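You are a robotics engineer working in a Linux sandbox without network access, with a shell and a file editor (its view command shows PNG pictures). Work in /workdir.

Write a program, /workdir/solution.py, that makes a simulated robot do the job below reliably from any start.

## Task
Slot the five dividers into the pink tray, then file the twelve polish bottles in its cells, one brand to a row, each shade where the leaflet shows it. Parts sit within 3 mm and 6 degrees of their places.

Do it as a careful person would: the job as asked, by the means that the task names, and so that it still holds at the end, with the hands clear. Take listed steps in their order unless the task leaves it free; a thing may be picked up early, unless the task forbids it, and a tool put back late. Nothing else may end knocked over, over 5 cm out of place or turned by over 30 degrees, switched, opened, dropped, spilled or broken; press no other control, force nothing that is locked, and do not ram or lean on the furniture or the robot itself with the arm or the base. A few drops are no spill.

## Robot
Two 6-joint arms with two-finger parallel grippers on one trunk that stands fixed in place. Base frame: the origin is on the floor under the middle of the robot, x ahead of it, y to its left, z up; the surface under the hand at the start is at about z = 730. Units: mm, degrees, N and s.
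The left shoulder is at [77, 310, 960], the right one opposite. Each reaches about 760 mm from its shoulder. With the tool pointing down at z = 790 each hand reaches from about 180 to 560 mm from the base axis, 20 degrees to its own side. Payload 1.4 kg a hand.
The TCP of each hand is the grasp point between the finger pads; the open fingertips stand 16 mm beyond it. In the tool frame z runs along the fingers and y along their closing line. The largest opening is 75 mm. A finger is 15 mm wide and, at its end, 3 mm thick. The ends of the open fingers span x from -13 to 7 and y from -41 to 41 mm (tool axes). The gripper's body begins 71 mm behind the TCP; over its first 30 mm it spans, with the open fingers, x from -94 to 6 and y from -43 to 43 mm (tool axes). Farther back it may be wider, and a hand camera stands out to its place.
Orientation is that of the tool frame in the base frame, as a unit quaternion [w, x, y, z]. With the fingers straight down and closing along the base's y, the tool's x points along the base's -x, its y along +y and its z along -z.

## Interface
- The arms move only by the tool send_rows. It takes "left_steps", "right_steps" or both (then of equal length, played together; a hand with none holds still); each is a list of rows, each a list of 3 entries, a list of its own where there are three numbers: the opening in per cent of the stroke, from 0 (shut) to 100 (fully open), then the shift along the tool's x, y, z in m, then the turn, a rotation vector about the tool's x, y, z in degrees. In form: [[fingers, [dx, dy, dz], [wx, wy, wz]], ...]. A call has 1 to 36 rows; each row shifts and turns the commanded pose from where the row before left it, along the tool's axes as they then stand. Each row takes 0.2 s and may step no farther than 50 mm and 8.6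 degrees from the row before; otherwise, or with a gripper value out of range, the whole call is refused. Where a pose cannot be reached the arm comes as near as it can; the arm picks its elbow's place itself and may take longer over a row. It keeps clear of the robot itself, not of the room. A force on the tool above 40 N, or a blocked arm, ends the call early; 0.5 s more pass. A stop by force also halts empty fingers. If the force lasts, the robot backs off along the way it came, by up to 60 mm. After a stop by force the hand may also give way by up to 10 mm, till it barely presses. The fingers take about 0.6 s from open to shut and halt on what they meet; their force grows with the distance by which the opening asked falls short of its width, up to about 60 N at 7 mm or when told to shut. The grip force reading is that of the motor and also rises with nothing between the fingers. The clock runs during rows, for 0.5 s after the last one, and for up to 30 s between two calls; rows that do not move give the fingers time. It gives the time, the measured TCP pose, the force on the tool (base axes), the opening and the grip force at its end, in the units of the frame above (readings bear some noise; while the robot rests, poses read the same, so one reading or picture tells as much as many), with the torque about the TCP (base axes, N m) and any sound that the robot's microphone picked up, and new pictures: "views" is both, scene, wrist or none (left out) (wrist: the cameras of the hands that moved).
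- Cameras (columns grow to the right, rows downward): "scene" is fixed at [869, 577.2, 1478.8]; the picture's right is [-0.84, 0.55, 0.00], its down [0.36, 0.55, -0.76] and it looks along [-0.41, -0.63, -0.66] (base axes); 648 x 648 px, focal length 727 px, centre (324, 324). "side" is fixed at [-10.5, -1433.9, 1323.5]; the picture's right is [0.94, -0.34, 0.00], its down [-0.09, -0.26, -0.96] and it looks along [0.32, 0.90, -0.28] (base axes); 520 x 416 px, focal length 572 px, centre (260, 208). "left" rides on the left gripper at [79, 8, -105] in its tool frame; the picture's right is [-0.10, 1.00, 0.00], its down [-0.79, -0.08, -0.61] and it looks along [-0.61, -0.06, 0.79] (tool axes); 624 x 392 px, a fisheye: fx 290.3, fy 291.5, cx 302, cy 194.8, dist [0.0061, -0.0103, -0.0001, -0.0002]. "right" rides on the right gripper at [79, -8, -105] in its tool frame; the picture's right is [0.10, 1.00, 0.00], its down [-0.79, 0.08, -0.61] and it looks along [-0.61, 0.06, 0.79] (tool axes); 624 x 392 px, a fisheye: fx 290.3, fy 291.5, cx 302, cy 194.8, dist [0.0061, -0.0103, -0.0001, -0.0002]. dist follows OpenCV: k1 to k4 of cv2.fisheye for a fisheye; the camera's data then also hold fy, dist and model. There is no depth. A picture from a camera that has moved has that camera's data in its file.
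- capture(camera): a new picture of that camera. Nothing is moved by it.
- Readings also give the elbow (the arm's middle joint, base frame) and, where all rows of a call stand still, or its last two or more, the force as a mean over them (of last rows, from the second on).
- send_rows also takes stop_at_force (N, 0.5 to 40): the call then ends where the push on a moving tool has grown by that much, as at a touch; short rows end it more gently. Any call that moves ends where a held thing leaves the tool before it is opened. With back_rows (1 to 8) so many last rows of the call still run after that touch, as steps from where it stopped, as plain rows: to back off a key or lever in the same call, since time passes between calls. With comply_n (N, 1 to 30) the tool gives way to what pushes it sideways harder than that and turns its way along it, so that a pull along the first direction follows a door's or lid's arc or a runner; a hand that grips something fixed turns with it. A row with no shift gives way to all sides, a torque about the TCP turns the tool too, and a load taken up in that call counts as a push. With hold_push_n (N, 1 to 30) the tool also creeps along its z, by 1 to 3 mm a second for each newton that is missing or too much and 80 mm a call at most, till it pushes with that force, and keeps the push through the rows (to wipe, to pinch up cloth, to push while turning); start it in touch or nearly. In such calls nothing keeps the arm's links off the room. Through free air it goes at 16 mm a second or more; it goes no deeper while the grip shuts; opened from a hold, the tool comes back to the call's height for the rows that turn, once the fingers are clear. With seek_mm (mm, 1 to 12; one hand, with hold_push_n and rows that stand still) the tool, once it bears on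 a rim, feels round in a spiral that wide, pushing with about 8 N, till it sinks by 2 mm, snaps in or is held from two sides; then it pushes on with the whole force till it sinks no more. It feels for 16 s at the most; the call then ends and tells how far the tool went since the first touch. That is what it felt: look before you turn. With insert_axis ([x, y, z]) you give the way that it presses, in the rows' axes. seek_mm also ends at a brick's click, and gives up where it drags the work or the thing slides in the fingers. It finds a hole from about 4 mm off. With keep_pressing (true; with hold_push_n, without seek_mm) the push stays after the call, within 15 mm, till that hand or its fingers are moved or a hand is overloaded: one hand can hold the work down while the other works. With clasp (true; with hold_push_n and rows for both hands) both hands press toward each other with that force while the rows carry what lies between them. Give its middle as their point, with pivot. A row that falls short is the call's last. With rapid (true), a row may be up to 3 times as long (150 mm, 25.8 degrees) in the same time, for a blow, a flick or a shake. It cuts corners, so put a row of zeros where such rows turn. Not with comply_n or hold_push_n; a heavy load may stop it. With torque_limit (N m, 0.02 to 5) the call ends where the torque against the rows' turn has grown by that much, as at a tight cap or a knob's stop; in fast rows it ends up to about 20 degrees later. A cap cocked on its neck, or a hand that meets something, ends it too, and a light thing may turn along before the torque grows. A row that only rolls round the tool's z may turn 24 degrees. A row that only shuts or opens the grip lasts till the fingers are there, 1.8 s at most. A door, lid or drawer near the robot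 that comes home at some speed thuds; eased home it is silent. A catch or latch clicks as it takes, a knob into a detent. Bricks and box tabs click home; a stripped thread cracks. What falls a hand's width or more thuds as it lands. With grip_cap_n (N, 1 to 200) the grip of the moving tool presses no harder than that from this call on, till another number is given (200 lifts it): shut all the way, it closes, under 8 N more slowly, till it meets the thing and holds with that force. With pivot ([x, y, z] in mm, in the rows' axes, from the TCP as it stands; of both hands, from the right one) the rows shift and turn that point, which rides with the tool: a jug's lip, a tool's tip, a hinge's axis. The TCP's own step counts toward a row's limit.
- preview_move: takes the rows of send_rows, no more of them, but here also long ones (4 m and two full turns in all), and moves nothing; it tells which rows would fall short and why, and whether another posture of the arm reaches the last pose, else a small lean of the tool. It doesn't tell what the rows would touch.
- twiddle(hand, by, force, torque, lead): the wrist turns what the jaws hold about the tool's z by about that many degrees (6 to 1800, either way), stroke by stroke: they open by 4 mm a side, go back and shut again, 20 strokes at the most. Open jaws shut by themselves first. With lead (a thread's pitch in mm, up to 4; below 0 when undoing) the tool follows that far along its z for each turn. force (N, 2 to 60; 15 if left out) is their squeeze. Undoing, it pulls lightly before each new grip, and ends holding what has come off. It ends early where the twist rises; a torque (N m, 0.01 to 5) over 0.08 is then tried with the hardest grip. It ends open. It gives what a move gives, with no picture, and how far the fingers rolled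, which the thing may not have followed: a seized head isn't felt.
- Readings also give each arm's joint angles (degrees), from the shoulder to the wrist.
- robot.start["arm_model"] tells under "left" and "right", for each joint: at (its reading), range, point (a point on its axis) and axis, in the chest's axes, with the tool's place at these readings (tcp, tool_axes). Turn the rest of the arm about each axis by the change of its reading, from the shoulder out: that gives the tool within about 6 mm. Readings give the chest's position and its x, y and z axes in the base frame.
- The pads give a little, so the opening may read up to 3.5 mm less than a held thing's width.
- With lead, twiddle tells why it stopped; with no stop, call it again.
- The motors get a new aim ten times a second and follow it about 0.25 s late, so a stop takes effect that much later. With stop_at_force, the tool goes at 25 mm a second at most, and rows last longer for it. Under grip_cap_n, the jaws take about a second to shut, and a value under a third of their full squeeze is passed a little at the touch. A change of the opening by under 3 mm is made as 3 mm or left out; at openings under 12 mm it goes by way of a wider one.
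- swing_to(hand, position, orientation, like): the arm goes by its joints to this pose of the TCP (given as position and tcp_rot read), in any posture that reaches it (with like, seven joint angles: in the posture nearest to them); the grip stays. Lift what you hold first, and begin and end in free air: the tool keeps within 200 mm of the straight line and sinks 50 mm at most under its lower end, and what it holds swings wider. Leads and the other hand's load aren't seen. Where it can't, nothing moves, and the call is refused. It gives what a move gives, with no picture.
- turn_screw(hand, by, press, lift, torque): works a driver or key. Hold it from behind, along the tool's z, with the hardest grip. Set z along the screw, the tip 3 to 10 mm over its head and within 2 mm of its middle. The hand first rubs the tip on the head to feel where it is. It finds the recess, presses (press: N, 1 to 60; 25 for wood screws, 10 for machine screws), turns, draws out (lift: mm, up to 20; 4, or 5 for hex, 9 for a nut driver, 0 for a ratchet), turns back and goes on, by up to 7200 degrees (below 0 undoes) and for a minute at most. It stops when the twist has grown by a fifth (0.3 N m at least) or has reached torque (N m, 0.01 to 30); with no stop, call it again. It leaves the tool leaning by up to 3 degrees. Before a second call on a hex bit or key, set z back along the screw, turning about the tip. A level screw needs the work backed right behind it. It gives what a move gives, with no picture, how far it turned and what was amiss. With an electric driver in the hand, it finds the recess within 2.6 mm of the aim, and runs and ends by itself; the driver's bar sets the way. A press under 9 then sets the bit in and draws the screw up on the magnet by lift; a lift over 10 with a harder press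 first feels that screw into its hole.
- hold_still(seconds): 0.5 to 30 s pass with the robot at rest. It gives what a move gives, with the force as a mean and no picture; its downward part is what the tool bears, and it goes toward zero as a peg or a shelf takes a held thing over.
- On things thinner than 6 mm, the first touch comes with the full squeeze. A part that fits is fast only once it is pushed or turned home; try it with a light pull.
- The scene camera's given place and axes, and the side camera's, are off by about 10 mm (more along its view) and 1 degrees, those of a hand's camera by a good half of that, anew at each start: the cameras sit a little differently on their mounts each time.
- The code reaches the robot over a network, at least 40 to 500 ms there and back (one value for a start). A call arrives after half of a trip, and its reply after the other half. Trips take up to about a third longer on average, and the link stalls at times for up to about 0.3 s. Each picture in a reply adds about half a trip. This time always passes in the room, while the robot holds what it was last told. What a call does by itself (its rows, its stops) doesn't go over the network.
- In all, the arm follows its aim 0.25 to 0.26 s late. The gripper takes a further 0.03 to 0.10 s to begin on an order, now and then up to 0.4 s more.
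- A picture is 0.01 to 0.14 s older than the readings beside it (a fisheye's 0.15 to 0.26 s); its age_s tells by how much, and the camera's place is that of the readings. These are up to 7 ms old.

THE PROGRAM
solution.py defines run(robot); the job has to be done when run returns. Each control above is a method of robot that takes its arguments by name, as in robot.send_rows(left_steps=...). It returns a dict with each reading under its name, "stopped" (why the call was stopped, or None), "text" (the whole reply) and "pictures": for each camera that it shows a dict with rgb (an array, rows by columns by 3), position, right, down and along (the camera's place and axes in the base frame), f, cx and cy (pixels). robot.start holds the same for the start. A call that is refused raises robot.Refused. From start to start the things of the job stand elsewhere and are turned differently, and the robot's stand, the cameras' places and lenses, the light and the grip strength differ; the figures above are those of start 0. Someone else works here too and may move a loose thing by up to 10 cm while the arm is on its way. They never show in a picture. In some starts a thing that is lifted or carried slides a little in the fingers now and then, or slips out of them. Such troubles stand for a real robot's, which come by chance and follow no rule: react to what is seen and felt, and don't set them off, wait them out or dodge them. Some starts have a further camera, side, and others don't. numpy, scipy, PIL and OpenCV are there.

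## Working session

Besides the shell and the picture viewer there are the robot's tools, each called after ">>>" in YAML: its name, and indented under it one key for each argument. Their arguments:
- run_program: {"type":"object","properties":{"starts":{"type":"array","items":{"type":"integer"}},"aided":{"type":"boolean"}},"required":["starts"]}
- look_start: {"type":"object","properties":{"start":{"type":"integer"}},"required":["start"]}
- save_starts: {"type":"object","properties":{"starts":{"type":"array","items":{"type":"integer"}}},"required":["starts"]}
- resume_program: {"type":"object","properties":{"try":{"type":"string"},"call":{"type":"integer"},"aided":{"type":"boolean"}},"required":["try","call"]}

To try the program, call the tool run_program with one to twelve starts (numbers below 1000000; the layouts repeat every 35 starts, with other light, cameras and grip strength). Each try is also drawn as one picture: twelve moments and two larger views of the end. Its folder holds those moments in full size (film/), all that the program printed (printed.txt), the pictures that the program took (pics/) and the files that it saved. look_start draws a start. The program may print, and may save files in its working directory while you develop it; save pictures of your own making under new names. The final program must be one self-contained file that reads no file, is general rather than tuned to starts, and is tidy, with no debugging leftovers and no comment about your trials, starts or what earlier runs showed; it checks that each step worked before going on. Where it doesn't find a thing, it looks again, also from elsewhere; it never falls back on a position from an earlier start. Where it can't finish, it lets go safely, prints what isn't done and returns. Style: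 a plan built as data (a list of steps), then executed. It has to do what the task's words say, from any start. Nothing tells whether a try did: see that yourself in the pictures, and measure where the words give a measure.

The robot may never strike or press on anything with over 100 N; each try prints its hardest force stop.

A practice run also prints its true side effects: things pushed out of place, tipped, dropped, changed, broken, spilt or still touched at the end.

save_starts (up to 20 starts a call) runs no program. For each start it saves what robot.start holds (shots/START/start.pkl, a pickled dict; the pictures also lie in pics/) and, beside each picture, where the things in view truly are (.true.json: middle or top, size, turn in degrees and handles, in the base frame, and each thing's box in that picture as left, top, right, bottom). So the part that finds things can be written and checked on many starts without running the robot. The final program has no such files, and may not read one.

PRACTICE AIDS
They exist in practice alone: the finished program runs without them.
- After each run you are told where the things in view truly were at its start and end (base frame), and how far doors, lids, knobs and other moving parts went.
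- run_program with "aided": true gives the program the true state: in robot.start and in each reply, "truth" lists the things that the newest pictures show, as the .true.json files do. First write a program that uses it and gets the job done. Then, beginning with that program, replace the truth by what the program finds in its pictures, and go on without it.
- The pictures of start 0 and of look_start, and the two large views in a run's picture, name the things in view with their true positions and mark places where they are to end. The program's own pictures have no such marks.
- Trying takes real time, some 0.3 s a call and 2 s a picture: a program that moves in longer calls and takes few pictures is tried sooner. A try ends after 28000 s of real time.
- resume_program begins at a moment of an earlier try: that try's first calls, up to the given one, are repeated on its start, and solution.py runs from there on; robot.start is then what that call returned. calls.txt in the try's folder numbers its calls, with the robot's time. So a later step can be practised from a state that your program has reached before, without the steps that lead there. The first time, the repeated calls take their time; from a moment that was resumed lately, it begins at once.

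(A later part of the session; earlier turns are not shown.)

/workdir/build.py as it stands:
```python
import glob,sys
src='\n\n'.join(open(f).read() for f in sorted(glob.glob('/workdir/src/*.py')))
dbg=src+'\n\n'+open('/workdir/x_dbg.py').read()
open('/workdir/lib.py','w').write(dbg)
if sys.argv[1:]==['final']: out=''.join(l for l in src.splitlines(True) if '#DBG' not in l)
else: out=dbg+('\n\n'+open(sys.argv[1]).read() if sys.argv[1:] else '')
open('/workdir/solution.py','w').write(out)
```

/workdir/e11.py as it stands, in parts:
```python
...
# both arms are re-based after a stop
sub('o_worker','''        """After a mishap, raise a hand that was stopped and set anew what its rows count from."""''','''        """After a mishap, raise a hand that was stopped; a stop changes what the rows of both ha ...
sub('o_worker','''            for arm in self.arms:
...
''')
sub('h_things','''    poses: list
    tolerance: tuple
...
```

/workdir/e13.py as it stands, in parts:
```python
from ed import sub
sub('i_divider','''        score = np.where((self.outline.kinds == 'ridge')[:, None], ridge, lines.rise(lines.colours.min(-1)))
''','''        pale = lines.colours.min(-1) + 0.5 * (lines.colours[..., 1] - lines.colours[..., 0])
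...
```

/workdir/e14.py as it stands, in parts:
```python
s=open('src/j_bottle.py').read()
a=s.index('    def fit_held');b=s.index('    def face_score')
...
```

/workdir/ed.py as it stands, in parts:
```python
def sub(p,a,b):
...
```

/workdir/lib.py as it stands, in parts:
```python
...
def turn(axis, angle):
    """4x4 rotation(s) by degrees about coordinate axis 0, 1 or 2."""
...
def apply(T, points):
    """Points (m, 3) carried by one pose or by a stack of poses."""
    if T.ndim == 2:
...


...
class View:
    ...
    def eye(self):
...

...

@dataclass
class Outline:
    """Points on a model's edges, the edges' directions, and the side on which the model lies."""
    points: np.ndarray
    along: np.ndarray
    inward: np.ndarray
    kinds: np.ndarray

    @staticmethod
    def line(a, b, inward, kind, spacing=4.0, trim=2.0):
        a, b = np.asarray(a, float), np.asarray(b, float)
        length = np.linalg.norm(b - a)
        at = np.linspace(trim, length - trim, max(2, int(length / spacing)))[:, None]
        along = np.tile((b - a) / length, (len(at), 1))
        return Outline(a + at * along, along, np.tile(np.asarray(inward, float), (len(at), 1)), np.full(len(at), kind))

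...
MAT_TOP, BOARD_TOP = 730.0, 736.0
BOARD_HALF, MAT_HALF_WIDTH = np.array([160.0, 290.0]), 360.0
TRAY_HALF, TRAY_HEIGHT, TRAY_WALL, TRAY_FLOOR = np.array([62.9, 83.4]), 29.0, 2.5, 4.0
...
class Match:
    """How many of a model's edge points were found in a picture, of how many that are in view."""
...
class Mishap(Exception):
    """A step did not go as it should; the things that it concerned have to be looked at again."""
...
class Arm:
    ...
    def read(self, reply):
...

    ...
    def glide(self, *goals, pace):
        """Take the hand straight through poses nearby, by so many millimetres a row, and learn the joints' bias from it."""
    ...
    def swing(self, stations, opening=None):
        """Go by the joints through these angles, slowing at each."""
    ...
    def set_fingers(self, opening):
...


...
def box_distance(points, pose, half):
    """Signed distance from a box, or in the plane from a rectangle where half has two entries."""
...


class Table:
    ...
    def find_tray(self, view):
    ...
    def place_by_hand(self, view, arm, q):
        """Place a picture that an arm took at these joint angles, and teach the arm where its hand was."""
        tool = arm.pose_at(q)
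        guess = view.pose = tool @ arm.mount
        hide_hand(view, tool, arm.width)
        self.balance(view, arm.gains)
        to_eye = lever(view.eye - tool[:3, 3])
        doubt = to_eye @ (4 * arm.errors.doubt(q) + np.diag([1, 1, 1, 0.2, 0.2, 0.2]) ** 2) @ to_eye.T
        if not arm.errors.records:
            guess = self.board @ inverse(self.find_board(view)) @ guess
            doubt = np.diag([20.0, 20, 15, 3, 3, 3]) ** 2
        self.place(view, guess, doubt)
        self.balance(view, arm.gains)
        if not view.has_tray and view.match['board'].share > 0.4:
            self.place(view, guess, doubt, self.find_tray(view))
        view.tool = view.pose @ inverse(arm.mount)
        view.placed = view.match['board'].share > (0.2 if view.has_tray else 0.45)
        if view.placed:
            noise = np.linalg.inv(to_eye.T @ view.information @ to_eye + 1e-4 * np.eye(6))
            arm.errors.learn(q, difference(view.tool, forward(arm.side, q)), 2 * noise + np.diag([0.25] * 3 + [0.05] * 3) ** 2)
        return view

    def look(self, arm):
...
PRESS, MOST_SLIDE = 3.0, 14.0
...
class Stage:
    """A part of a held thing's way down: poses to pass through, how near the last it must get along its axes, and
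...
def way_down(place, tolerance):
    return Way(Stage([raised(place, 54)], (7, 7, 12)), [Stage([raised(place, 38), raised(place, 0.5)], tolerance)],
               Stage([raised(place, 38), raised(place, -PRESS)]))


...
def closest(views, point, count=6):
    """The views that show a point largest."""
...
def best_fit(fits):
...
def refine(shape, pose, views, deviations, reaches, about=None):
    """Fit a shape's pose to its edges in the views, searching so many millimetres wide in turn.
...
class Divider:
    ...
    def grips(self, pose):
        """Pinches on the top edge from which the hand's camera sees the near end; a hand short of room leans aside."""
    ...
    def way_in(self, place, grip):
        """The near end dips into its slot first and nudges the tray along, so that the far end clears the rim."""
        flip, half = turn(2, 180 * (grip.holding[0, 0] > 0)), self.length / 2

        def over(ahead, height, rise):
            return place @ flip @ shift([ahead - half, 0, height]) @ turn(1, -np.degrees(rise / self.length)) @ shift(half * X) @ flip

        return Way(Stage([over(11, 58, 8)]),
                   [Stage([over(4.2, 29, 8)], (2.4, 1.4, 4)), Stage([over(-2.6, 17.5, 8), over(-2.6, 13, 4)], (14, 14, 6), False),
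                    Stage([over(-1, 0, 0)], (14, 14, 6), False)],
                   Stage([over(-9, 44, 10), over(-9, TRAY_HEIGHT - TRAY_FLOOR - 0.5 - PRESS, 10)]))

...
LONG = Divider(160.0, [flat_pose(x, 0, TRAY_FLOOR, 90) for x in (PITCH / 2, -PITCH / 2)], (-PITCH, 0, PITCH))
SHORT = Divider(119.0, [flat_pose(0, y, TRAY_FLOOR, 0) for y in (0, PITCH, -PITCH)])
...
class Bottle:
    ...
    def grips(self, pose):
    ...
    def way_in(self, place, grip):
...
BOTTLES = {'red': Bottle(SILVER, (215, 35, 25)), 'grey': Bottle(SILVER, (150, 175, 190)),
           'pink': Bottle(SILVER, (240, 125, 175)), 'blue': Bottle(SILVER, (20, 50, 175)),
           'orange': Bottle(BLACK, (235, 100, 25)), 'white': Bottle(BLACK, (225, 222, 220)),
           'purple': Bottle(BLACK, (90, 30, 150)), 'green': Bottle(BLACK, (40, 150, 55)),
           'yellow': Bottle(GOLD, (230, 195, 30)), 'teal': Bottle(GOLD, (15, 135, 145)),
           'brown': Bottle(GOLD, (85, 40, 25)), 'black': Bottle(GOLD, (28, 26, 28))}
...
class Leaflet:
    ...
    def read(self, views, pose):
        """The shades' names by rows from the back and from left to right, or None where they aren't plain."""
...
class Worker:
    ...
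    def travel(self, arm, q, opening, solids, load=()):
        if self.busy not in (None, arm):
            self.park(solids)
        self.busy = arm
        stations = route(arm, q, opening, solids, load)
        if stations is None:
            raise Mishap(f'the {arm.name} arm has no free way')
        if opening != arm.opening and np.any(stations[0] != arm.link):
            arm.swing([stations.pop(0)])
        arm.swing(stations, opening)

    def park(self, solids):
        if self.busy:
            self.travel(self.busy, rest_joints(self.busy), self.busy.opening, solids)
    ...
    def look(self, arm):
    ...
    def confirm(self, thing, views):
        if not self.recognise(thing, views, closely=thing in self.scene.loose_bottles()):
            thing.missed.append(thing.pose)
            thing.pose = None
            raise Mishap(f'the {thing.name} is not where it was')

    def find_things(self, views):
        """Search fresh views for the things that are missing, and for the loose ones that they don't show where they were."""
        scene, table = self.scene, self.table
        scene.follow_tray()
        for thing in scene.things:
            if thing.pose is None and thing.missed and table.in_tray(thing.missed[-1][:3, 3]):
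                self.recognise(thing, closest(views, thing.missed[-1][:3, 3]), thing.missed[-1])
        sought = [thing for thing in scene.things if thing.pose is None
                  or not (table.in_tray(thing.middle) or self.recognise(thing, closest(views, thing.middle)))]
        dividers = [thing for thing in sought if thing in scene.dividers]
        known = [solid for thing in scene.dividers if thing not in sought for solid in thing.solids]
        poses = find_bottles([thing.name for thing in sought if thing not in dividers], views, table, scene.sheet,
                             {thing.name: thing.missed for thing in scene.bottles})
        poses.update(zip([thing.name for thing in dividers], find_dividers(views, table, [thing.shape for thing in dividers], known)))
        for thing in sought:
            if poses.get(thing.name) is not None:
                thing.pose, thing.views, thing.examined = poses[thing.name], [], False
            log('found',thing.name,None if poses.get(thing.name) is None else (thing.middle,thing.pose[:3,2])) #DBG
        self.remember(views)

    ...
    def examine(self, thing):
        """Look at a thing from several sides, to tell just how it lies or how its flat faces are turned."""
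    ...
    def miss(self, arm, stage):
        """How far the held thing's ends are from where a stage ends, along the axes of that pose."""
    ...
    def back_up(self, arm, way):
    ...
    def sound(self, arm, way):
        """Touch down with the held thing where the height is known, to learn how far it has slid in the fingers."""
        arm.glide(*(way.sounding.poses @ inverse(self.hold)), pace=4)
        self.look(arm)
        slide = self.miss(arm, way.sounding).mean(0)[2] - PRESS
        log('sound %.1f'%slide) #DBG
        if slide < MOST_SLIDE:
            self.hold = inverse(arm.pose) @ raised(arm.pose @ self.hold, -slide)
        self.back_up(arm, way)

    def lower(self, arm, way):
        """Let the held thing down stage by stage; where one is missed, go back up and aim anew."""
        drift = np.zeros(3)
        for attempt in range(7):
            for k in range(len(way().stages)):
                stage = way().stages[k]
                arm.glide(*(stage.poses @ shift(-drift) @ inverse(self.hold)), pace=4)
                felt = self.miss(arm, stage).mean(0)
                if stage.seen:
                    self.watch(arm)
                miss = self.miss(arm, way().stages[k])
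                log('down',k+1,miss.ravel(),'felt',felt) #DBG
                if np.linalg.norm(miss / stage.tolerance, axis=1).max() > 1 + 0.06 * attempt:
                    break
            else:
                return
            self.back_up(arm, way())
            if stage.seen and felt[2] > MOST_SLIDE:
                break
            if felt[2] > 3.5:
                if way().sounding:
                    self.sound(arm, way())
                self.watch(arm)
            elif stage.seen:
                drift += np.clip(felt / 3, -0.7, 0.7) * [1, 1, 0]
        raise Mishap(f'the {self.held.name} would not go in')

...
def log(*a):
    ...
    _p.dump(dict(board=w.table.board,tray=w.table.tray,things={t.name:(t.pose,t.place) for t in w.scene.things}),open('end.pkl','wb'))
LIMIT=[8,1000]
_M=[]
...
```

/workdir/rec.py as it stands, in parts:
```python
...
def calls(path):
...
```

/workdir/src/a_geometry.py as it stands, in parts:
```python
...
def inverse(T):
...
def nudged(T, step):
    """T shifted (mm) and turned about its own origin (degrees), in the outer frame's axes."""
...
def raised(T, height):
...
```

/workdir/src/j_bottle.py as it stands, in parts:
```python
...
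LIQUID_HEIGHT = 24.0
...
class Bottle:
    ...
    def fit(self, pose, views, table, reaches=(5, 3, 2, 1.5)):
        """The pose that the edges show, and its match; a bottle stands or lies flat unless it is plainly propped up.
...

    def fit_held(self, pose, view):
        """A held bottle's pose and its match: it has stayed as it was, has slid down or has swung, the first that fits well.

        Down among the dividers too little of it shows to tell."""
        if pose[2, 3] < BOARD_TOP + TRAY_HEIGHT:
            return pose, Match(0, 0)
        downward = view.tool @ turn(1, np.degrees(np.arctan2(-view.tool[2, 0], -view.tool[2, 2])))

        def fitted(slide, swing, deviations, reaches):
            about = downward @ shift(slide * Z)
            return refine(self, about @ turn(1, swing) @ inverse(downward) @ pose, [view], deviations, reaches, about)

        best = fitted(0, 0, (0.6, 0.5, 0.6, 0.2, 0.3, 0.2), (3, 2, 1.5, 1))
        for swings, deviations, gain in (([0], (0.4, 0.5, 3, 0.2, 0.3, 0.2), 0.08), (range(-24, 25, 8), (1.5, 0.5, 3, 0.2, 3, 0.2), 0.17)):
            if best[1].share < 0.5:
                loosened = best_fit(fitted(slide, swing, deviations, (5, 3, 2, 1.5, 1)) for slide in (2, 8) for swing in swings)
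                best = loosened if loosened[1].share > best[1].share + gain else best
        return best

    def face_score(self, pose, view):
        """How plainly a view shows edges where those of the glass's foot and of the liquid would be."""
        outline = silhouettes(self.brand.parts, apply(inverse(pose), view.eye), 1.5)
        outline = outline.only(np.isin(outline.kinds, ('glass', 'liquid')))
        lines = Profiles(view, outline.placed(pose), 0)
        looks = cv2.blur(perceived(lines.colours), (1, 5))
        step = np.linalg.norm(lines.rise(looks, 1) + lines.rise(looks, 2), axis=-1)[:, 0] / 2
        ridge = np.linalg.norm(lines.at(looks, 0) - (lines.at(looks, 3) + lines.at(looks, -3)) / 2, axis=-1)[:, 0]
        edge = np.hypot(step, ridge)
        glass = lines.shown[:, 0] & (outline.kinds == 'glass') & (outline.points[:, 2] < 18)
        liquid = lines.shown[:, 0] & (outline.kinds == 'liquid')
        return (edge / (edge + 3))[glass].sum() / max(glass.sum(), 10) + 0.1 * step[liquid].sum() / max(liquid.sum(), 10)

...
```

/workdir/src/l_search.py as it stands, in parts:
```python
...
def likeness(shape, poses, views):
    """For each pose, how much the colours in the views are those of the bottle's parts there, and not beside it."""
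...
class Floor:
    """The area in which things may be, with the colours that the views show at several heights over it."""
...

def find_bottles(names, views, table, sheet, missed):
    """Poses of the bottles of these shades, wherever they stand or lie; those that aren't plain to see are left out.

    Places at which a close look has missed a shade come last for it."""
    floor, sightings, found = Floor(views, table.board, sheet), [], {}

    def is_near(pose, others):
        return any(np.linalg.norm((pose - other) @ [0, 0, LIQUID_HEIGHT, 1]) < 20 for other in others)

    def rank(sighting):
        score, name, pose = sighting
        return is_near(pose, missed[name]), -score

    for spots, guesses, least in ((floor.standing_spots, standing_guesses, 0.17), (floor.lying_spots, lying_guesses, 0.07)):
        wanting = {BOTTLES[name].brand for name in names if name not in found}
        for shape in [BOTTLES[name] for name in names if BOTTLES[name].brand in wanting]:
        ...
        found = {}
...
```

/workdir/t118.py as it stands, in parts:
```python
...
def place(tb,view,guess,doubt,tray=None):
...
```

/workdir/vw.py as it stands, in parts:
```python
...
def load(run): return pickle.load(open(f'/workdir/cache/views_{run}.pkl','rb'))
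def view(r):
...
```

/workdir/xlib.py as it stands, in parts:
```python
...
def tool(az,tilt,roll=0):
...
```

```bash
cd /workdir && export OMP_NUM_THREADS=1 OPENBLAS_NUM_THREADS=1; cat > t124.py <<'E'
import sys
from vw import *
np.set_printoptions(precision=1,suppress=True,linewidth=220)
A=pickle.load(open('cache/held_first.pkl','rb'));R,T=pickle.load(open('/tmp/t123.pkl','rb'))
def down(v): return v.tool @ turn(1, np.degrees(np.arctan2(-v.tool[2, 0], -v.tool[2, 2])))
V={'a':((3, 0.5, 3, 0.05, 0.05, 0.05), (4,3, 2, 1.5, 1)),'b':((5, 0.5, 5, 0.05, 0.05, 0.05), (4,3, 2, 1.5, 1))}
E={k:[] for k in V}
for i,r in enumerate(A):
    if T[i,0]<35: continue
    v=view(r);sh=BOTTLES[r['held']];p=v.tool@r['hold'];ab=down(v);s=''
    for k,a in V.items():
        q,m=refine(sh,p,[v],*a,ab);e=(r['true']-apply(q,sh.middle))@ab[:3,:3];E[k].append(e);s+=' %s %s %.2f'%(k,e,m.share)
    if abs(R['none'][i][0])>2 or abs(e[0])>2: print(r['run'],r['n'],r['held'],'tilt %.0f'%T[i,0],r['tray_seen'],np.array(R['none'][i][:3]),np.array(R['firm'][i][:3]),'%.2f'%R['firm'][i][3],s)
for k,e in E.items(): print(k,np.mean(e,0),np.std(e,0),np.abs(e).max(0))
E
python3 t124.py
```

```text
026_start1 350 purple tilt 41 True [-1.3  0.2  0. ] [-1.4 -0.   0.6] 0.63  a [-2.1 -0.1  1. ] 0.65 b [-2.  -0.   0.9] 0.65
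026_start1 402 green tilt 35 True [-2.7 -0.5  2.9] [-3.2 -0.5  1.9] 0.62  a [-0.7 -0.6  0. ] 0.70 b [-0.6 -0.6 -0. ] 0.70
026_start1 557 blue tilt 41 True [-2.4 -0.2 -0.8] [-2.  -0.1  0.3] 0.66  a [-1.1 -0.1  0.3] 0.62 b [-1.1 -0.1  0.3] 0.61
026_start12 601 orange tilt 35 True [-0.9 -0.4 -0.6] [-1.  -0.2 -0.3] 0.56  a [-2.1 -0.2  0.5] 0.57 b [-2.6 -0.3  0.8] 0.60
026_start19 330 blue tilt 41 True [ 4.9 -0.2 -5.3] [ 5.1 -0.3 -4.7] 0.48  a [ 2.1 -0.5 -2.1] 0.71 b [ 1.9 -0.6 -2. ] 0.68
026_start19 443 white tilt 35 True [-0.2  0.  -0.9] [-0.1  0.1 -0.5] 0.57  a [-1.8 -0.   0.5] 0.58 b [-2.  -0.1  0.7] 0.57
026_start19 504 brown tilt 41 True [-1.7 -0.6 -0.3] [-1.8 -0.8 -0.2] 0.68  a [-2.2 -0.8 -0.1] 0.67 b [-2.2 -0.8 -0. ] 0.67
026_start5 408 white tilt 35 True [ 1.1  0.5 -0.7] [ 1.   0.5 -0.5] 0.51  a [-1.6  0.6  1.3] 0.58 b [-2.9  0.7  2.3] 0.59
026_start5 635 grey tilt 47 False [-1.1 -0.7 -1.1] [-1.1 -1.  -0.2] 0.44  a [-4.  -1.   0.5] 0.55 b [-4.1 -0.9  0.6] 0.59
027_start0 256 pink tilt 41 True [ 2.   0.2 -1.7] [ 1.9  0.3 -1.4] 0.61  a [ 0.   0.3 -0.5] 0.74 b [-0.3  0.3 -0.5] 0.71
027_start0 479 yellow tilt 47 True [-2.1 -0.1  1.1] [-2.   0.1  1. ] 0.62  a [-1.5  0.   0.8] 0.65 b [-1.5  0.   0.7] 0.65
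028_start372 244 red tilt 46 False [ 4.2 -1.3 -2.3] [ 3.8 -1.4 -2.1] 0.49  a [ 1.  -1.3 -0.3] 0.55 b [ 0.9 -1.3 -0.2] 0.58
028_start374 528 yellow tilt 41 True [-3.1  0.8  2. ] [-3.2  0.7  1.4] 0.58  a [-1.4  0.8  0.4] 0.76 b [-1.5  0.7  0.4] 0.75
030_start354 304 grey tilt 46 True [ 2.2  0.4 -0.8] [ 2.1  0.4 -0.2] 0.63  a [1.  0.4 0.1] 0.64 b [1.1 0.4 0.1] 0.64
030_start381 142 blue tilt 40 True [ 1.9  0.3 -2.8] [ 2.  -0.  -2.6] 0.49  a [ 2.2  0.  -2.8] 0.51 b [ 2.2  0.  -2.8] 0.53
030_start381 431 yellow tilt 53 False [-7.  -1.6  2.7] [-7.1 -1.2  2. ] 0.72  a [-4.2 -1.4  0.7] 0.78 b [-4.  -1.4  0.7] 0.74
030_start381 483 pink tilt 47 False [-0.  -1.5 -0.2] [ 0.1 -1.4  0.1] 0.37  a [-3.5 -1.7  1.8] 0.60 b [-5.1 -1.7  1.9] 0.54
030_start381 512 pink tilt 47 False [0.3 2.3 0.1] [-0.   2.7  0.5] 0.52  a [-2.5  2.8  0.8] 0.57 b [-2.4  2.8  0.8] 0.53
030_start381 556 orange tilt 35 False [-0.2  0.6  0.1] [-0.6  0.6  0.4] 0.62  a [-3.1  0.6  2.2] 0.65 b [-4.   0.6  2.8] 0.66
a [-0.4 -0.1  0.1] [1.3 0.7 0.8] [4.2 2.8 2.8]
b [-0.5 -0.1  0.2] [1.4 0.7 0.9] [5.1 2.8 2.8]
```

```bash
cd /workdir && export OMP_NUM_THREADS=1 OPENBLAS_NUM_THREADS=1; grep -l 'left the tool' runs/*/log.txt runs/*/printed.txt 2>/dev/null | tr '\n' ' '; echo; grep -H 'left the tool' runs/0[23]*/log.txt | cut -c1-120; ls -d runs/02[2-9]* runs/03* | wc -l; python3 - <<'E'
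import pickle
H=dict(pickle.load(open('cache/truth_028_start368.pkl','rb')))
last=None
for k in sorted(H):
    D=[(t['centre'],t['tilt'],t['yaw']) for t in H[k] if 'divider' in t['name']]
    if last:
        for a,b in zip(D,last):
            if a!=b and k<140: print(k,a)
    last=D
E
```

```text
runs/024_start5/log.txt runs/028_start368/log.txt runs/030_start355/log.txt runs/024_start5/printed.txt runs/028_start368/printed.txt runs/030_start355/printed.txt 
runs/024_start5/log.txt:157 MISHAP the left arm stopped short: stopped in row 7 (left hand): the held thing left the too
runs/028_start368/log.txt:162 MISHAP the right arm stopped short: stopped in row 5 (right hand): the held thing left the
runs/030_start355/log.txt:172 MISHAP the right arm stopped short: stopped in row 7 (right hand): the held thing left the
39
33 ([322.0, 221.0, 785.0], 1, -89.0)
34 ([526.0, 121.0, 813.0], 3, -89.0)
36 ([529.0, 132.0, 795.0], 3, -89.0)
38 ([531.0, 132.0, 816.0], 3, -89.0)
39 ([523.0, 131.0, 782.0], 3, -90.0)
41 ([524.0, 130.0, 815.0], 3, -89.0)
42 ([525.0, 131.0, 785.0], 3, -90.0)
43 ([524.0, 131.0, 784.0], 3, -90.0)
44 ([526.0, 132.0, 816.0], 3, -90.0)
45 ([526.0, 132.0, 787.0], 3, -90.0)
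46 ([526.0, 132.0, 787.0], 3, -89.0)
47 ([526.0, 136.0, 772.0], 2, -90.0)
48 ([527.0, 135.0, 756.0], 1, -90.0)
49 ([527.0, 135.0, 753.0], 0, -90.0)
55 ([526.0, 135.0, 753.0], 0, -90.0)
56 ([359.0, 220.0, 786.0], 1, -90.0)
57 ([484.0, 124.0, 814.0], 3, -90.0)
59 ([485.0, 133.0, 786.0], 3, -90.0)
61 ([527.0, 136.0, 753.0], 0, -90.0)
61 ([486.0, 137.0, 770.0], 2, -90.0)
62 ([486.0, 136.0, 753.0], 0, -90.0)
70 ([308.0, 50.0, 786.0], 0, -90.0)
71 ([516.0, 136.0, 812.0], 4, 0.0)
73 ([510.0, 134.0, 784.0], 4, 0.0)
75 ([509.0, 134.0, 814.0], 4, 0.0)
76 ([511.0, 136.0, 786.0], 4, 0.0)
78 ([526.0, 136.0, 753.0], 0, -90.0)
78 ([485.0, 137.0, 753.0], 0, -90.0)
78 ([505.0, 136.0, 766.0], 2, 0.0)
79 ([506.0, 136.0, 753.0], 0, 0.0)
87 ([342.0, 49.0, 786.0], 0, -90.0)
88 ([517.0, 177.0, 812.0], 4, 0.0)
90 ([512.0, 178.0, 786.0], 4, 0.0)
92 ([513.0, 178.0, 814.0], 4, 0.0)
93 ([511.0, 175.0, 785.0], 4, 0.0)
95 ([512.0, 174.0, 815.0], 4, 0.0)
96 ([511.0, 177.0, 785.0], 4, 0.0)
98 ([526.0, 137.0, 753.0], 0, -90.0)
98 ([506.0, 137.0, 753.0], 0, 0.0)
98 ([505.0, 178.0, 766.0], 2, 0.0)
99 ([506.0, 177.0, 753.0], 1, 0.0)
100 ([506.0, 177.0, 753.0], 0, 0.0)
107 ([374.0, 50.0, 785.0], 0, -90.0)
108 ([516.0, 96.0, 813.0], 4, 0.0)
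110 ([510.0, 96.0, 786.0], 4, 0.0)
112 ([505.0, 136.0, 753.0], 0, 0.0)
112 ([504.0, 95.0, 767.0], 2, 0.0)
113 ([525.0, 136.0, 753.0], 0, -90.0)
113 ([484.0, 137.0, 753.0], 0, -90.0)
113 ([505.0, 136.0, 753.0], 0, -1.0)
113 ([505.0, 177.0, 753.0], 0, 0.0)
113 ([505.0, 95.0, 753.0], 0, 0.0)
```

```bash
cd /workdir && export OMP_NUM_THREADS=1 OPENBLAS_NUM_THREADS=1; ./lg 028_start368 156 166; ./lg 024_start5 150 160; python3 - <<'E'
import pickle
H=dict(pickle.load(open('cache/truth_028_start368.pkl','rb')))
last=None
for k in sorted(H):
    D=[(t['centre'],t['tilt'],t['yaw']) for t in H[k] if 'bottle' in t['name']]
    if last and len(last)==len(D):
        for a,b in zip(D,last):
            if a!=b and 155<k<170: print(k,b,a)
    last=D
E
cat t106.py >/dev/null; python3 t106.py 026_start1 026_start12 026_start19 026_start5 026_start8 027_start0 027_start29 028_start365 028_start372 028_start374 028_start378 028_start368 | awk '/^0/{print;next} {s=$0; if (s ~ /,-([4-9]|[1-9][0-9])\|/ || s ~ /\|-?([2-9]|[1-9][0-9])\)/) print}'
```

```text
156 look left b0.53 t0.81 trim [-0.1 0.1 0.1 0 0 0.1] tray [58.7 1.5 -0.3]
156 recognise black [2.9 -1.8 0 0 0 -1.2] 0.44 244
156 MOVE black right 3.2 grip [-7.8 0 64.5] [0.9 0 -0.5] to [326 223 736] [0 0 1]
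159 look right b0.77 t0.79 trim [0.5 0.2 0.3 0.1 0.1 0.1] tray [60.8 2 -0.5]
159 recognise black [-0.5 2.5 0 0 0 0] 0.73 94
160 take black miss [0.6 -1.4 -0.3 0.4 0.1 -0.1] q [17.4 54.2 89.6 42.5 61.8 73.2]
161 width 16.6/17.0
162 MISHAP the right arm stopped short: stopped in row 5 (right hand): the held thing left the tool; the commanded pose is now the measured one
164 MISHAP the black slipped out of the fingers
151 look right b0.38 t0.48 trim [0.1 1 -1.2 0 0.1 0] tray [63.9 0.3 0.1]
151 recognise grey [-6 -3.5 1.6 0.8 0.6 6.5] 0.35 306
151 MOVE grey left 20.5 grip [-6.9 0 22.2] [0.8 0 0.6] to [320 -231 751.5] [0 -1 0]
154 look left b0.69 t0.80 trim [0.4 0.3 -0.8 -0.1 0.2 -0.1] tray [63.2 -0.3 -0.1]
154 recognise grey [1.1 1.3 1.9 3 3.2 -0.3] 0.25 65
156 take grey miss [-4.6 -1 -9.2 -0.6 -1.7 0.7] width 32.3/31.0
157 MISHAP the left arm stopped short: stopped in row 7 (left hand): the held thing left the tool; the commanded pose is now the measured one
159 MISHAP the grey slipped out of the fingers
026_start1
 402 green            (3,-2,-3|5) (5,-2,-3|5) (5,-2,-3|4)
026_start12
 601 orange           (0,1,1|4) (0,2,-0|-4)
026_start19
 251 yellow           (1,-2,-4|2) (1,-2,-4|3)
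026_start5
 219 pink             (2,2,0|3) (2,2,1|-4)
026_start8
027_start0
027_start29
028_start365
028_start372
028_start374
028_start378
028_start368
```

```bash
cd /workdir && export OMP_NUM_THREADS=1 OPENBLAS_NUM_THREADS=1; cp -r src src_bak9; cat ed.py; cat > e15.py <<'E'
from ed import sub
sub('f_table','''        if not view.has_tray and view.match['board'].share > 0.4:
            self.place(view, guess, doubt, self.find_tray(view))
''','''        if not view.has_tray and view.match['board'].share > 0.4 and view.match['tray'].expected > 40:
            tray = self.find_tray(view)
            if box_distance(tray[:3, 3], self.board, BOARD_HALF) < 0:
                self.place(view, guess, doubt, tray)
''')
# soundings
sub('h_things','''@dataclass
class Way:
    """A held thing's way down from over its place, and a stage that would press it by PRESS on something level."""
    over: Stage
    stages: list
    sounding: Stage = None
''','''@dataclass
class Sounding:
    """Poses that would press one end of a held thing by PRESS on something level, and the step that lowers this end by 1 mm."""
    poses: list
    end: int
    sag: np.ndarray


@dataclass
class Way:
    """A held thing's way down from over its place."""
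    over: Stage
    stages: list
    soundings: list = ()
''')
sub('h_things','''               Stage([raised(place, 38), raised(place, -PRESS)]))''','''               [Sounding([raised(place, 38), raised(place, -PRESS)], 0, np.r_[-place[2, :3], 0, 0, 0])])''')
sub('i_divider','''        flip, half = turn(2, 180 * (grip.holding[0, 0] > 0)), self.length / 2
''','''        near, half, rim = int(grip.holding[0, 0] > 0), self.length / 2, TRAY_HEIGHT - TRAY_FLOOR - 0.5 - PRESS
        flip, sags = turn(2, 180 * near), [np.array([0, 0, -0.5, 0, np.degrees(side / self.length), 0]) for side in (-1, 1)]
''')
sub('i_divider','''                   Stage([over(-9, 44, 10), over(-9, TRAY_HEIGHT - TRAY_FLOOR - 0.5 - PRESS, 10)]))''',
'''                   [Sounding([over(-9, 44, 10), over(-9, rim, 10)], near, sags[near]),
                    Sounding([over(9, 50, -5), over(9, rim + 5, -5)], 1 - near, sags[1 - near])])''')
sub('o_worker','''        """Touch down with the held thing where the height is known, to learn how far it has slid in the fingers."""
        arm.glide(*(way.sounding.poses @ inverse(self.hold)), pace=4)
        self.look(arm)
        slide = self.miss(arm, way.sounding).mean(0)[2] - PRESS
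        log('sound %.1f'%slide) #DBG
        if slide < MOST_SLIDE:
            self.hold = inverse(arm.pose) @ raised(arm.pose @ self.hold, -slide)
        self.back_up(arm, way)
''','''        """Touch down with the held thing where the height is known, to learn how far it has slid in the fingers."""
        for sounding in way.soundings:
            arm.glide(*(sounding.poses @ inverse(self.hold)), pace=4)
            self.look(arm)
            slide = apply(arm.pose @ self.hold - sounding.poses[-1], self.held.shape.ends[sounding.end])[2] - PRESS
            log('sound %.1f'%slide) #DBG
            if slide < MOST_SLIDE:
                self.hold = self.hold @ nudged(np.eye(4), slide * sounding.sag)
            self.back_up(arm, way)
''')
sub('o_worker','''                if way().sounding:
                    self.sound(arm, way())
''','''                self.sound(arm, way())
''')
# held fit
s=open('src/j_bottle.py').read();a=s.index('    def fit_held');b=s.index('    def face_score')
s=s[:a]+'''    def fit_held(self, pose, view):
        """A held bottle's pose and its match; it is taken to have slid down only where that fits plainly better.

        Down among the dividers too little of it shows to tell."""
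        if pose[2, 3] < BOARD_TOP + TRAY_HEIGHT:
            return pose, Match(0, 0)
        downward = view.tool @ turn(1, np.degrees(np.arctan2(-view.tool[2, 0], -view.tool[2, 2])))
        firm = refine(self, pose, [view], (1.8, 0.5, 1.2, 0.2, 0.3, 0.2), (4, 3, 2, 1.5, 1), downward)
        if firm[1].share > 0.5:
            return firm
        slid_down = best_fit(refine(self, raised(pose, -slide), [view], (0.4, 0.5, 3, 0.2, 0.3, 0.2), (5, 3, 2, 1.5, 1), downward)
                             for slide in (2, 8))
        return slid_down if slid_down[1].share > firm[1].share + 0.08 else firm

'''+s[b:];open('src/j_bottle.py','w').write(s)
# slips
sub('o_worker','''                thing.missed.append(thing.pose)
                self.held, thing.pose, arm.load = None, None, 0.0
                raise Mishap(f'the {thing.name} slipped out of the fingers')
''','''                print(f'Trouble: the {thing.name} slipped out of the fingers')
                pose, self.held, arm.load = arm.pose @ self.hold, None, 0.0
                thing.pose, thing.views = raised(pose, thing.pose[2, 3] - pose[2, 3]), []
                return self.examine(thing)
''')
sub('o_worker','''        poses = find_bottles([thing.name for thing in sought if thing not in dividers], views, table, scene.sheet,
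                             {thing.name: thing.missed for thing in scene.bottles})
''','''        poses = find_bottles({thing.name: thing.missed for thing in sought if thing not in dividers},
                             [thing.pose for thing in scene.bottles if thing not in sought], views, table, scene.sheet)
''')
s=open('src/l_search.py').read();a=s.index('def find_bottles')
s=s[:a]+'''def find_bottles(sought, taken, views, table, sheet):
    """Poses of the sought shades, wherever they stand or lie outside the taken poses; those that aren't plain to see are left out.

    Each shade comes with the poses at which a close look has missed it, and counts for less there."""
    floor, sightings, found = Floor(views, table.board, sheet), [], {}

    def overlaps(pose, others):
        return sum(np.linalg.norm(apply(other, [[24], [60]] * Z) - apply(pose, LIQUID_HEIGHT * Z), axis=1).min() < 20 for other in others)

    def rank(sighting):
        score, name, pose = sighting
        return -score * 0.4 ** overlaps(pose, sought[name])

    for spots, guesses, least in ((floor.standing_spots, standing_guesses, 0.17), (floor.lying_spots, lying_guesses, 0.07)):
        wanting = {BOTTLES[name].brand for name in sought if name not in found}
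        for shape in [BOTTLES[name] for name in sought if BOTTLES[name].brand in wanting]:
            for guess in guesses(shape, spots(shape), views, table):
                pose, match = shape.fit(guess, closest(views, apply(guess, shape.middle)), table)
                sightings += [(likeness(BOTTLES[name], pose[None], views)[0] * match.share, name, pose)
                              for name in sought if BOTTLES[name].brand is shape.brand]
        found = {}
        find_bottles.all=sightings;find_bottles.sc={} #DBG
        for score, name, pose in sorted(sightings, key=rank):
            if score > least and name not in found and not overlaps(pose, [*taken, *found.values()]):
                found[name] = pose
                find_bottles.sc[name]=score #DBG
    return found
''';open('src/l_search.py','w').write(s)
E
python3 e15.py && python3 build.py && grep -n "def apply" -A4 src/a_geometry.py; grep -n find_bottles t*.py
```

```text
def sub(p,a,b):
    p=p if p.endswith('.py') else p+'.py'
    p=p if '/' in p or p.startswith('x_') else 'src/'+p
    s=open(p).read();assert s.count(a)==1,(p,a,s.count(a));open(p,'w').write(s.replace(a,b))
62:def apply(T, points):
63-    """Points (m, 3) carried by one pose or by a stack of poses."""
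64-    if T.ndim == 2:
65-        return points @ T[:3, :3].T + T[:3, 3]
66-    return points @ np.swapaxes(T[..., :3, :3], -1, -2) + T[..., None, :3, 3]
t104.py:9:F=find_bottles(list(BOTTLES),V,tb,sheet,{k:[] for k in BOTTLES});print({k:round(float(v),2) for k,v in find_bottles.sc.items()})
t104.py:12:    for s,nm,p in sorted([x for x in find_bottles.all if x[1]==name],key=lambda x:-x[0])[:6]: print(name,'%.2f'%s,apply(p,24*Z),'%.2f'%p[2,2],'L %.2f'%likeness(BOTTLES[name],p[None],V)[0])
t53.py:4:    F=find_bottles(BOTTLES,V,tb,lf,{k:[] for k in BOTTLES});out=[]
t53.py:7:        c=apply(F[n],B.brand.height/2*Z);sc=find_bottles.sc[n]
t53.py:8:        nxt=max([a for a,m,p in find_bottles.all if m==n and min(np.linalg.norm((p-o)@[0,0,24,1]) for o in F.values())>20]+[0])
t53.py:13:    print(s,'%.0fs'%(time.time()-t0),'min %.2f'%min(find_bottles.sc.values()),' | '.join(out),flush=True)
t55.py:5:    F=find_bottles(list(BOTTLES),V,tb.board,lf);out=[]
t55.py:11:        c=apply(F[n],B.brand.height/2*Z);sc=find_bottles.sc[n];tilt=np.degrees(np.arccos(F[n][2,2]))
```

```bash
cd /workdir && export OMP_NUM_THREADS=1 OPENBLAS_NUM_THREADS=1; cat > e16.py <<'E'
from ed import sub
sub('o_worker','''            self.back_up(arm, way())
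            if stage.seen and felt[2] > MOST_SLIDE:
                break
            if felt[2] > 3.5:
''','''            self.back_up(arm, way())
            too_high = felt @ stage.poses[-1][2, :3]
            if stage.seen and too_high > MOST_SLIDE:
                break
            if too_high > 3.5:
''')
E
python3 e16.py; python3 build.py; sed -i 's/find_bottles(BOTTLES,V,tb,lf,{k:\[\] for k in BOTTLES})/find_bottles({k:[] for k in BOTTLES},[],V,tb,lf)/' t53.py; sed -i 's/find_bottles(list(BOTTLES),V,tb,sheet,{k:\[\] for k in BOTTLES})/find_bottles({k:[] for k in BOTTLES},[],V,tb,sheet)/' t104.py; ./lg 030_start352 24 40; ./lg 030_start353 24 36; sed -n 28,31p runs/030_start352/calls.txt | cut -c1-600; cat src/d_hand.py; grep -n "not where" runs/030_start352/log.txt
```

```text
27 MOVE long divider 1 left 3.4 grip [22.8 0 28] [-0.1 0 -1] to [418.5 132.4 740] [0 0 1]
29 MISHAP the left arm stopped short: out of reach
32 MOVE long divider 1 left 3.4 grip [22.8 0 28] [-0.1 0 -1] to [418.5 132.4 740] [0 0 1]
34 look left b0.41 t0.88 trim [0 -0.6 0 0 0 0] tray [59.7 0.8 0.1]
34 recognise long divider 1 [0.1 0.8 0 0 0 0] 0.86 80
35 take long divider 1 miss [0.2 -0.9 0.5 0.3 0.2 -0.1] q [28.1 7.3 155.8 15.4 83.9 -64.5]
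36 width 1.5/2.0
39 look left b0.66 t0.78 trim [0.9 0.1 -0.4 0.1 0.3 0] tray [61.2 0.7 0]
39 held [-0.4 -0.1 0 0 0 0.1] 0.67 20 w 1.5
39 over [1.7 -0.2 -2.6 1.6 0.7 -1.4]
27 MOVE long divider 1 right 1.8 grip [-22.8 0 28] [0.1 0 -1] to [447 0.2 740] [0 0 1]
28 MISHAP the right arm stopped short: out of reach
31 MOVE long divider 1 right 1.8 grip [-22.8 0 28] [0.1 0 -1] to [447 0.2 740] [0 0 1]
33 look right b0.63 t0.87 trim [-0.1 0 -0.3 -0.1 -0.1 0] tray [60.1 0.4 0]
33 recognise long divider 1 [0.2 0.1 0 0 0 -0.2] 0.82 80
34 take long divider 1 miss [-0.3 0.6 -0.1 -0.1 0 -0.2] q [67.1 42.1 96.2 36.3 85.1 -21.8]
35 width 1.7/2.0
28 88.7 s send_rows
29 95.9 s send_rows
30 97.7 s send_rows
31 98.5 s swing_to
# -------------------------------------------------------------------- hand

STROKE = 75.0
FINGER_OUTER = np.array([[6, 2.75, 16], [6.4, 7.3, -11.4], [7.6, 13.3, -29], [7.8, 19.7, -45]])
FINGER_INNER = np.array([[-5.5, 0, 16], [-25.1, 0.4, -7], [-45.8, 1.9, -30]])


def on_finger(points, finger, width):
    """Points given from a finger's pad outward, in the tool frame."""
    return np.asarray(points, float) * [1, finger, 1] + finger * width / 2 * Y


def finger_outline(width):
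    lines = []
    for finger in (-1, 1):
        for edge, inward in ((FINGER_OUTER, -finger * Y), (FINGER_INNER, finger * Y)):
            points = on_finger(edge, finger, width)
            lines += [Outline.line(a, b, inward, 'finger', 2, 1.5) for a, b in zip(points, points[1:])]
        lines.append(Outline.line(*on_finger([[6, 0, 16], FINGER_OUTER[0]], finger, width), -Z, 'finger', 1, 1.3))
    return Outline.join(lines)


def fit_mount(views, nominal):
    """The camera's pose in the tool frame, from the edges of the open fingers in its pictures."""
    outline, x = finger_outline(STROKE), np.zeros(6)
    for reach in (24, 16, 10, 6, 3, 2):
        matches = []
        for view in views:
            view.pose = nominal @ nudged(np.eye(4), x)
            lines = Profiles(view, outline, reach)
            light = lines.colours.max(-1)
            found, pixels = lines.best(-lines.rise(light) * (lines.at(light, 6) < 80) * (lines.at(light, -6) > 90), 25)
            matches.append((view, outline.points[found], pixels[found], lines.normals[found]))

        def residuals(x):
            mount = nominal @ nudged(np.eye(4), x)
            return np.concatenate([((view.project(points, mount) - pixels) * normals).sum(1)
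                                   for view, points, pixels, normals in matches])

        x = solve(residuals, x, loose(4, 4, 8, 0.4, 0.4, 0.4), max(0.4, reach / 6))[0]
    return nominal @ nudged(np.eye(4), x)


def hide_hand(view, tool, width):
    """Mark the part of a wrist picture that the fingers and the gripper's body cover."""
    pieces = [grid([-94, 10], np.linspace(-46, 46, 5), [-52, -100])]
    for finger in (-1, 1):
        tip = [[6, 0, 16], [-6, 0, 16], [6, 3, 16], [6.5, 7.5, -11], [6.5, 0, -11], [-29, 0, -11]]
        root = tip[3:] + [[8, 20, -45], [8, 25, -56], [8, 25, -72], [-30, 25, -72], [8, 0, -72], [-90, 0, -55]]
        pieces += [on_finger(tip, finger, width), on_finger(root, finger, width)]
    view.blank(apply(tool, piece) for piece in pieces)


def finger_balls():
    """Balls (x, y, z, radius) that fill a finger, from its pad outward."""
    balls = []
    for z in (14, 8, 1, -7, -16, -26, -37, -48):
        radius = max(2.0, np.interp(-z, -FINGER_OUTER[:, 2], FINGER_OUTER[:, 1]) / 2)
        front, back = 6.5 - radius, np.interp(-z, [-16, 30, 55], [-6, -50, -94]) + 1.4 * radius
        balls += [[x, radius, z, radius] for x in np.linspace(front, back, int((front - back) / max(8, 2 * radius)) + 2)]
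    return np.array(balls + [[x, 12, -62, 13] for x in (-5, -25)])


FINGER_BALLS = finger_balls()
BODY_BALLS = np.array([[x, y, -70, 16] for x in np.linspace(-80, -6, 5) for y in (-29, -10, 10, 29)]
                      + [[-44, 0, z, 31] for z in (-100, -130)]
                      + [[x, 0, -118, 11] for x in (0, 20, 40, 60)], float)
LINK_BALLS = {2: np.array([[x, 0, 60, 38] for x in np.linspace(45, 245, 5)]),
              4: np.array([[x, 0, 0, 35] for x in (0, 32, 64)], float)}


def carried(T, balls):
    """Balls (..., m, 4) moved by a stack of poses."""
    centres = apply(T, balls[..., :3])
    return np.concatenate([centres, np.broadcast_to(balls[..., 3:], centres.shape[:-1] + (1,))], -1)


def hand_balls(side, width):
    """Balls that fill the hand, in the tool frame, for one opening or for each of several."""
    shut = np.vstack([FINGER_BALLS, FINGER_BALLS * [1, -1, 1, 1], BODY_BALLS, [[85, -9 * side, -113, 20]]])
    finger = np.repeat([1, -1, 0], [len(FINGER_BALLS), len(FINGER_BALLS), len(BODY_BALLS) + 1])
    return shut + np.multiply.outer(width, np.outer(finger, [0, 0.5, 0, 0]))
225:244 MISHAP the yellow is not where it was
```

```bash
cd /workdir && export OMP_NUM_THREADS=1 OPENBLAS_NUM_THREADS=1; python3 - <<'E'
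from rec import calls
for run,n in (('030_start352',29),('030_start353',28)):
    for i,(nm,k,r) in enumerate(calls(f'runs/{run}/calls.pkl')):
        if i==n:
            print(run,nm,{a:len(b) for a,b in k.items()});print(r['text'][:900]);break
E
grep -n "STAND\b" src/*.py | head; ./lg 030_start352 205 250; python3 mv.py 030 2>&1 | tail -20
```

```text
030_start352 send_rows {'left_steps': 35}
time_s: 95.9
left_position: [223.3, 235.1, 816.3]
left_tcp_rot: [0.031, 0.726, 0.685, -0.049]
left_wrist_force: [-0.7, 0.9, 2.5]
left_wrist_torque: [0.09, 0.05, 0.02]
left_width: 15.0
left_finger_force: 0.1
left_joint angles: [28.5, -5.8, 0.0, 149.6, 34.6, 83.6, -64.8]
left_elbow: [54.0, 303.1, 1223.0]
left hand out of reach, approached as far as the arm can: row 33 (row 33: the arm would meet the robot's body; short by 13.0 mm and 0.0 degrees)
right_position: [265.1, -505.1, 981.8]
right_tcp_rot: [0.002, 0.383, 0.924, -0.002]
right_wrist_force: [3.8, -2.1, 0.9]
right_wrist_torque: [-0.07, -0.01, 0.0]
right_width: 75.0
right_finger_force: 0.0
right_joint angles: [-45.0, 13.2, 0.0, 89.3, 77.2, 90.1, 0.1]
right_elbow: [117.0, -357.2, 1217.0]
left joints allow a turn about the tool's z of: [30.0, -200.0]
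chest position: [-0.1, 0.0, 960.1]
chest axes: [[1.0, 0.0, 0.0], [0.0, 1.0, 0.0], [0.0,
030_start353 send_rows {'right_steps': 26}
time_s: 87.7
left_position: [263.4, 505.6, 981.2]
left_tcp_rot: [0.004, -0.385, 0.923, 0.001]
left_wrist_force: [2.5, 1.4, 0.1]
left_wrist_torque: [0.05, -0.05, 0.05]
left_width: 75.1
left_finger_force: 0.0
left_joint angles: [-45.3, 13.0, 0.0, 89.7, 76.9, 89.9, 0.0]
left_elbow: [116.1, 356.0, 1217.0]
right_position: [216.4, 53.5, 835.9]
right_tcp_rot: [0.029, -0.7, 0.711, 0.054]
right_wrist_force: [-0.1, -0.2, 1.9]
right_wrist_torque: [-0.12, 0.0, -0.06]
right_width: 15.3
right_finger_force: 0.2
right_joint angles: [66.7, 35.0, 0.0, 91.3, 48.3, 85.5, -22.2]
right_elbow: [128.0, -143.0, 1175.8]
right hand out of reach, approached as far as the arm can: row 23 (row 23: the arm would meet the robot's body; short by 5.0 mm and 0.0 degrees)
right joints allow a turn about the tool's z of: [140.0, -90.0]
chest position: [-0.0, -0.1, 959.9]
chest axes: [[1.0, 0.0, 0.0], [0.0, 1.0, 0.0], [0.0, 
src/g_solids.py:48:STAND = [block([-100, -490, 790], [163, 490, 858]), Solid.upright((45, 45), 850, 1500, 45, (-35, 0)),
src/m_space.py:21:    return np.minimum(clearance(balls, STAND), clearance(carried(arm.pose_at(q) @ inverse(frames[-1]), balls), solids))
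206 look left b0.79 t0.00 trim [-0.1 0 0 0 0 0] tray [56.6 0.2 -0.4]
206 recognise brown [0.2 0 -0.1 0.1 -0.3 0] 0.61 49
206 DONE is_standing brown [178.2 29.5]
206 DONE is_standing teal [265.4 0.4]
210 look right b0.75 t0.00 trim [-0.3 1.2 1.2 0 0 0.1] tray [56.6 0.2 -0.4]
212 look right b0.81 t0.00 trim [0.3 0.8 -0.6 0 0.1 0] tray [56.6 0.2 -0.4]
214 look right b0.74 t0.00 trim [-0.2 0.2 -1.1 0.1 0.1 0] tray [56.6 0.2 -0.4]
214 recognise yellow [-0.6 0.1 0 0 0 2.1] 0.56 256
214 MOVE yellow right 16.0 grip [-12.1 0 43.6] [0.9 0 0.5] to [356 -124.2 749] [-0.5 0.9 0]
216 look right b0.29 t0.00 trim [0 0.3 -0.3 0 0 0] tray [56.6 0.2 -0.4]
216 recognise yellow [0.5 -1.3 0 0 0 0] 0.42 74
217 take yellow miss [-0.7 0.8 -1.4 -0.1 -0.1 0] q [23 69.4 48.3 44.4 112 47.6]
218 width 16.8/17.0
222 look right b0.50 t0.74 trim [-0.1 0 0 0 0 0] tray [55.7 0.8 0]
222 held [5.4 0.1 4.7 0 14.9 0] 0.59 53 w 16.8
222 over [-5.8 0.9 -5.5 0.7 0.8 -6.4]
224 look right b0.15 t0.16 trim [0.2 1 0 0.1 -0.2 0.2] tray [55.4 1.8 0.3]
224 held [0 0 0 0 0 0] 0.00 0 w 16.8
224 down 1 [-1.5 -1.4 0.4 -1.4 -1.3 0.4] felt [-1.5 -0.4 -0.4]
227 look right b0.29 t0.32 trim [-0.2 -0.1 0 0 0 -0.1] tray [55.5 1.4 0]
227 recognise yellow [-1 0.6 -2 0 0.5 0] 0.61 59
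230 look right b0.55 t0.80 trim [0.2 0 -0.1 0 0 0] tray [56.1 0.5 0.1]
232 look right b0.64 t0.56 trim [0.2 0.1 0.3 0 0.1 0] tray [56.3 0.4 0.1]
234 look right b0.80 t0.84 trim [-0.1 -0.1 0 -0.1 0 0] tray [56.3 0 -0.2]
234 recognise yellow [-0.1 1.8 0 0 0 0.4] 0.69 261
234 MOVE yellow left 4.7 grip [-5.9 0 66.8] [0.7 0 -0.8] to [234 357 736] [0 0 1]
237 look left b0.68 t0.00 trim [0.3 0.5 0 0 0 -0.1] tray [56.3 0 -0.2]
237 recognise yellow [5.1 -2.4 0 0 0 0] 0.04 63
240 look right b0.55 t0.83 trim [0.1 0 0 0 0.1 0] tray [56.1 0.5 0.1]
242 look right b0.64 t0.57 trim [-0.1 0.1 0.2 0 0 0] tray [56.3 0.4 0]
244 look right b0.80 t0.84 trim [-0.2 -0.2 -0.2 -0.1 0 0] tray [56.5 0.2 -0.3]
244 recognise yellow [-6.2 -4 0 0 0 -18.9] 0.04 257
244 MISHAP the yellow is not where it was
030_start352
  80..81 long di26.0 [425 134 753] d[-2  0  0] yaw+0 tilt+0 hand l 232
  80..81 long di26.0 [384 133 754] d[-2  1 -1] yaw+0 tilt+0 hand l 194
  235..236 polish 72.0 [344 -87 749] d[-16  67   0] yaw+0 tilt+0 hand l 50
030_start353

030_start354

030_start355

030_start368

030_start381
  144..145 short d26.0 [512  77 753] d[-2  0  0] yaw+0 tilt+0 hand l 158
  275..276 long di26.0 [531  36 753] d[-2  0  0] yaw+0 tilt+0 hand l 126
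  483..484 long di26.0 [529  36 753] d[2 0 0] yaw+0 tilt+0 hand l 86
  483..484 short d26.0 [509  -5 753] d[1 0 0] yaw+0 tilt+3 hand l 91
  485..486 short d26.0 [510  -5 753] d[0 0 0] yaw+0 tilt-3 hand l 117
```

```bash
cd /workdir && export OMP_NUM_THREADS=1 OPENBLAS_NUM_THREADS=1; cat > e17.py <<'E'
from ed import sub
sub('o_worker','''            arm.swing([stations.pop(0)])
        arm.swing(stations, opening)
''','''            arm.swing([stations.pop(0)])
        if opening < arm.opening:
            arm.set_fingers(opening)
        arm.swing(stations, opening)
''')
sub('x_dbg.py','LIMIT=[8,1000]','LIMIT=[14,1200]')
E
python3 e17.py; python3 build.py; python3 t53.py 5 18 2>&1 | tail -3; python3 - <<'E'
from lib import *
np.set_printoptions(precision=2,suppress=True)
for sh in (LONG,SHORT):
  for k in (0,5,-3):
    g=sh.grips(np.eye(4))[[0,65,70][(0,5,-3).index(k)]];w=sh.way_in(np.eye(4),g)
    for s in w.soundings: print(g.holding[0,3].round(),apply(s.poses[-1],sh.ends).ravel(),s.end,(apply(nudged(np.eye(4),3*s.sag),sh.ends)-sh.ends)[:,2])
E
```

```text
    C=calls(sorted(glob.glob(f'runs/01[789]_start{s}/calls.pkl')+glob.glob(f'runs/020_start{s}/calls.pkl'))[-1]);st=next(C)[2];A={h:Arm(Rb(st),h) for h in SIDES};tb=Table(None);raw={h:[] for h in SIDES};V=[]
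            ~~~~~~~~~~~~~~~~~~~~~~~~~~~~~~~~~~~~~~~~~~~~~~~~~~~~~~~~~~~~~~~~~~~~~~~~~~~~~~~~~~~~~~~~~~~~~~~^^^^
IndexError: list index out of range
-19.0 [-89.     0.    21.5   70.69   0.    31.49] 0 [-3. -0.]
-19.0 [-71.     0.    26.5   88.92   0.    21.5 ] 1 [-0. -3.]
19.0 [-70.69   0.    31.49  89.    -0.    21.5 ] 1 [-0. -3.]
19.0 [-88.92   0.    21.5   71.    -0.    26.5 ] 0 [-3. -0.]
20.0 [-70.69   0.    31.49  89.    -0.    21.5 ] 1 [-0. -3.]
20.0 [-88.92   0.    21.5   71.    -0.    26.5 ] 0 [-3. -0.]
2.0 [-68.5    0.    21.5   50.08   0.    31.49] 0 [-3. -0.]
2.0 [-50.5    0.    26.5   68.39   0.    21.5 ] 1 [-0. -3.]
-2.0 [-50.08   0.    31.49  68.5   -0.    21.5 ] 1 [-0. -3.]
-2.0 [-68.39   0.    21.5   50.5   -0.    26.5 ] 0 [-3. -0.]
-1.0 [-50.08   0.    31.49  68.5   -0.    21.5 ] 1 [-0. -3.]
-1.0 [-68.39   0.    21.5   50.5   -0.    26.5 ] 0 [-3. -0.]
```

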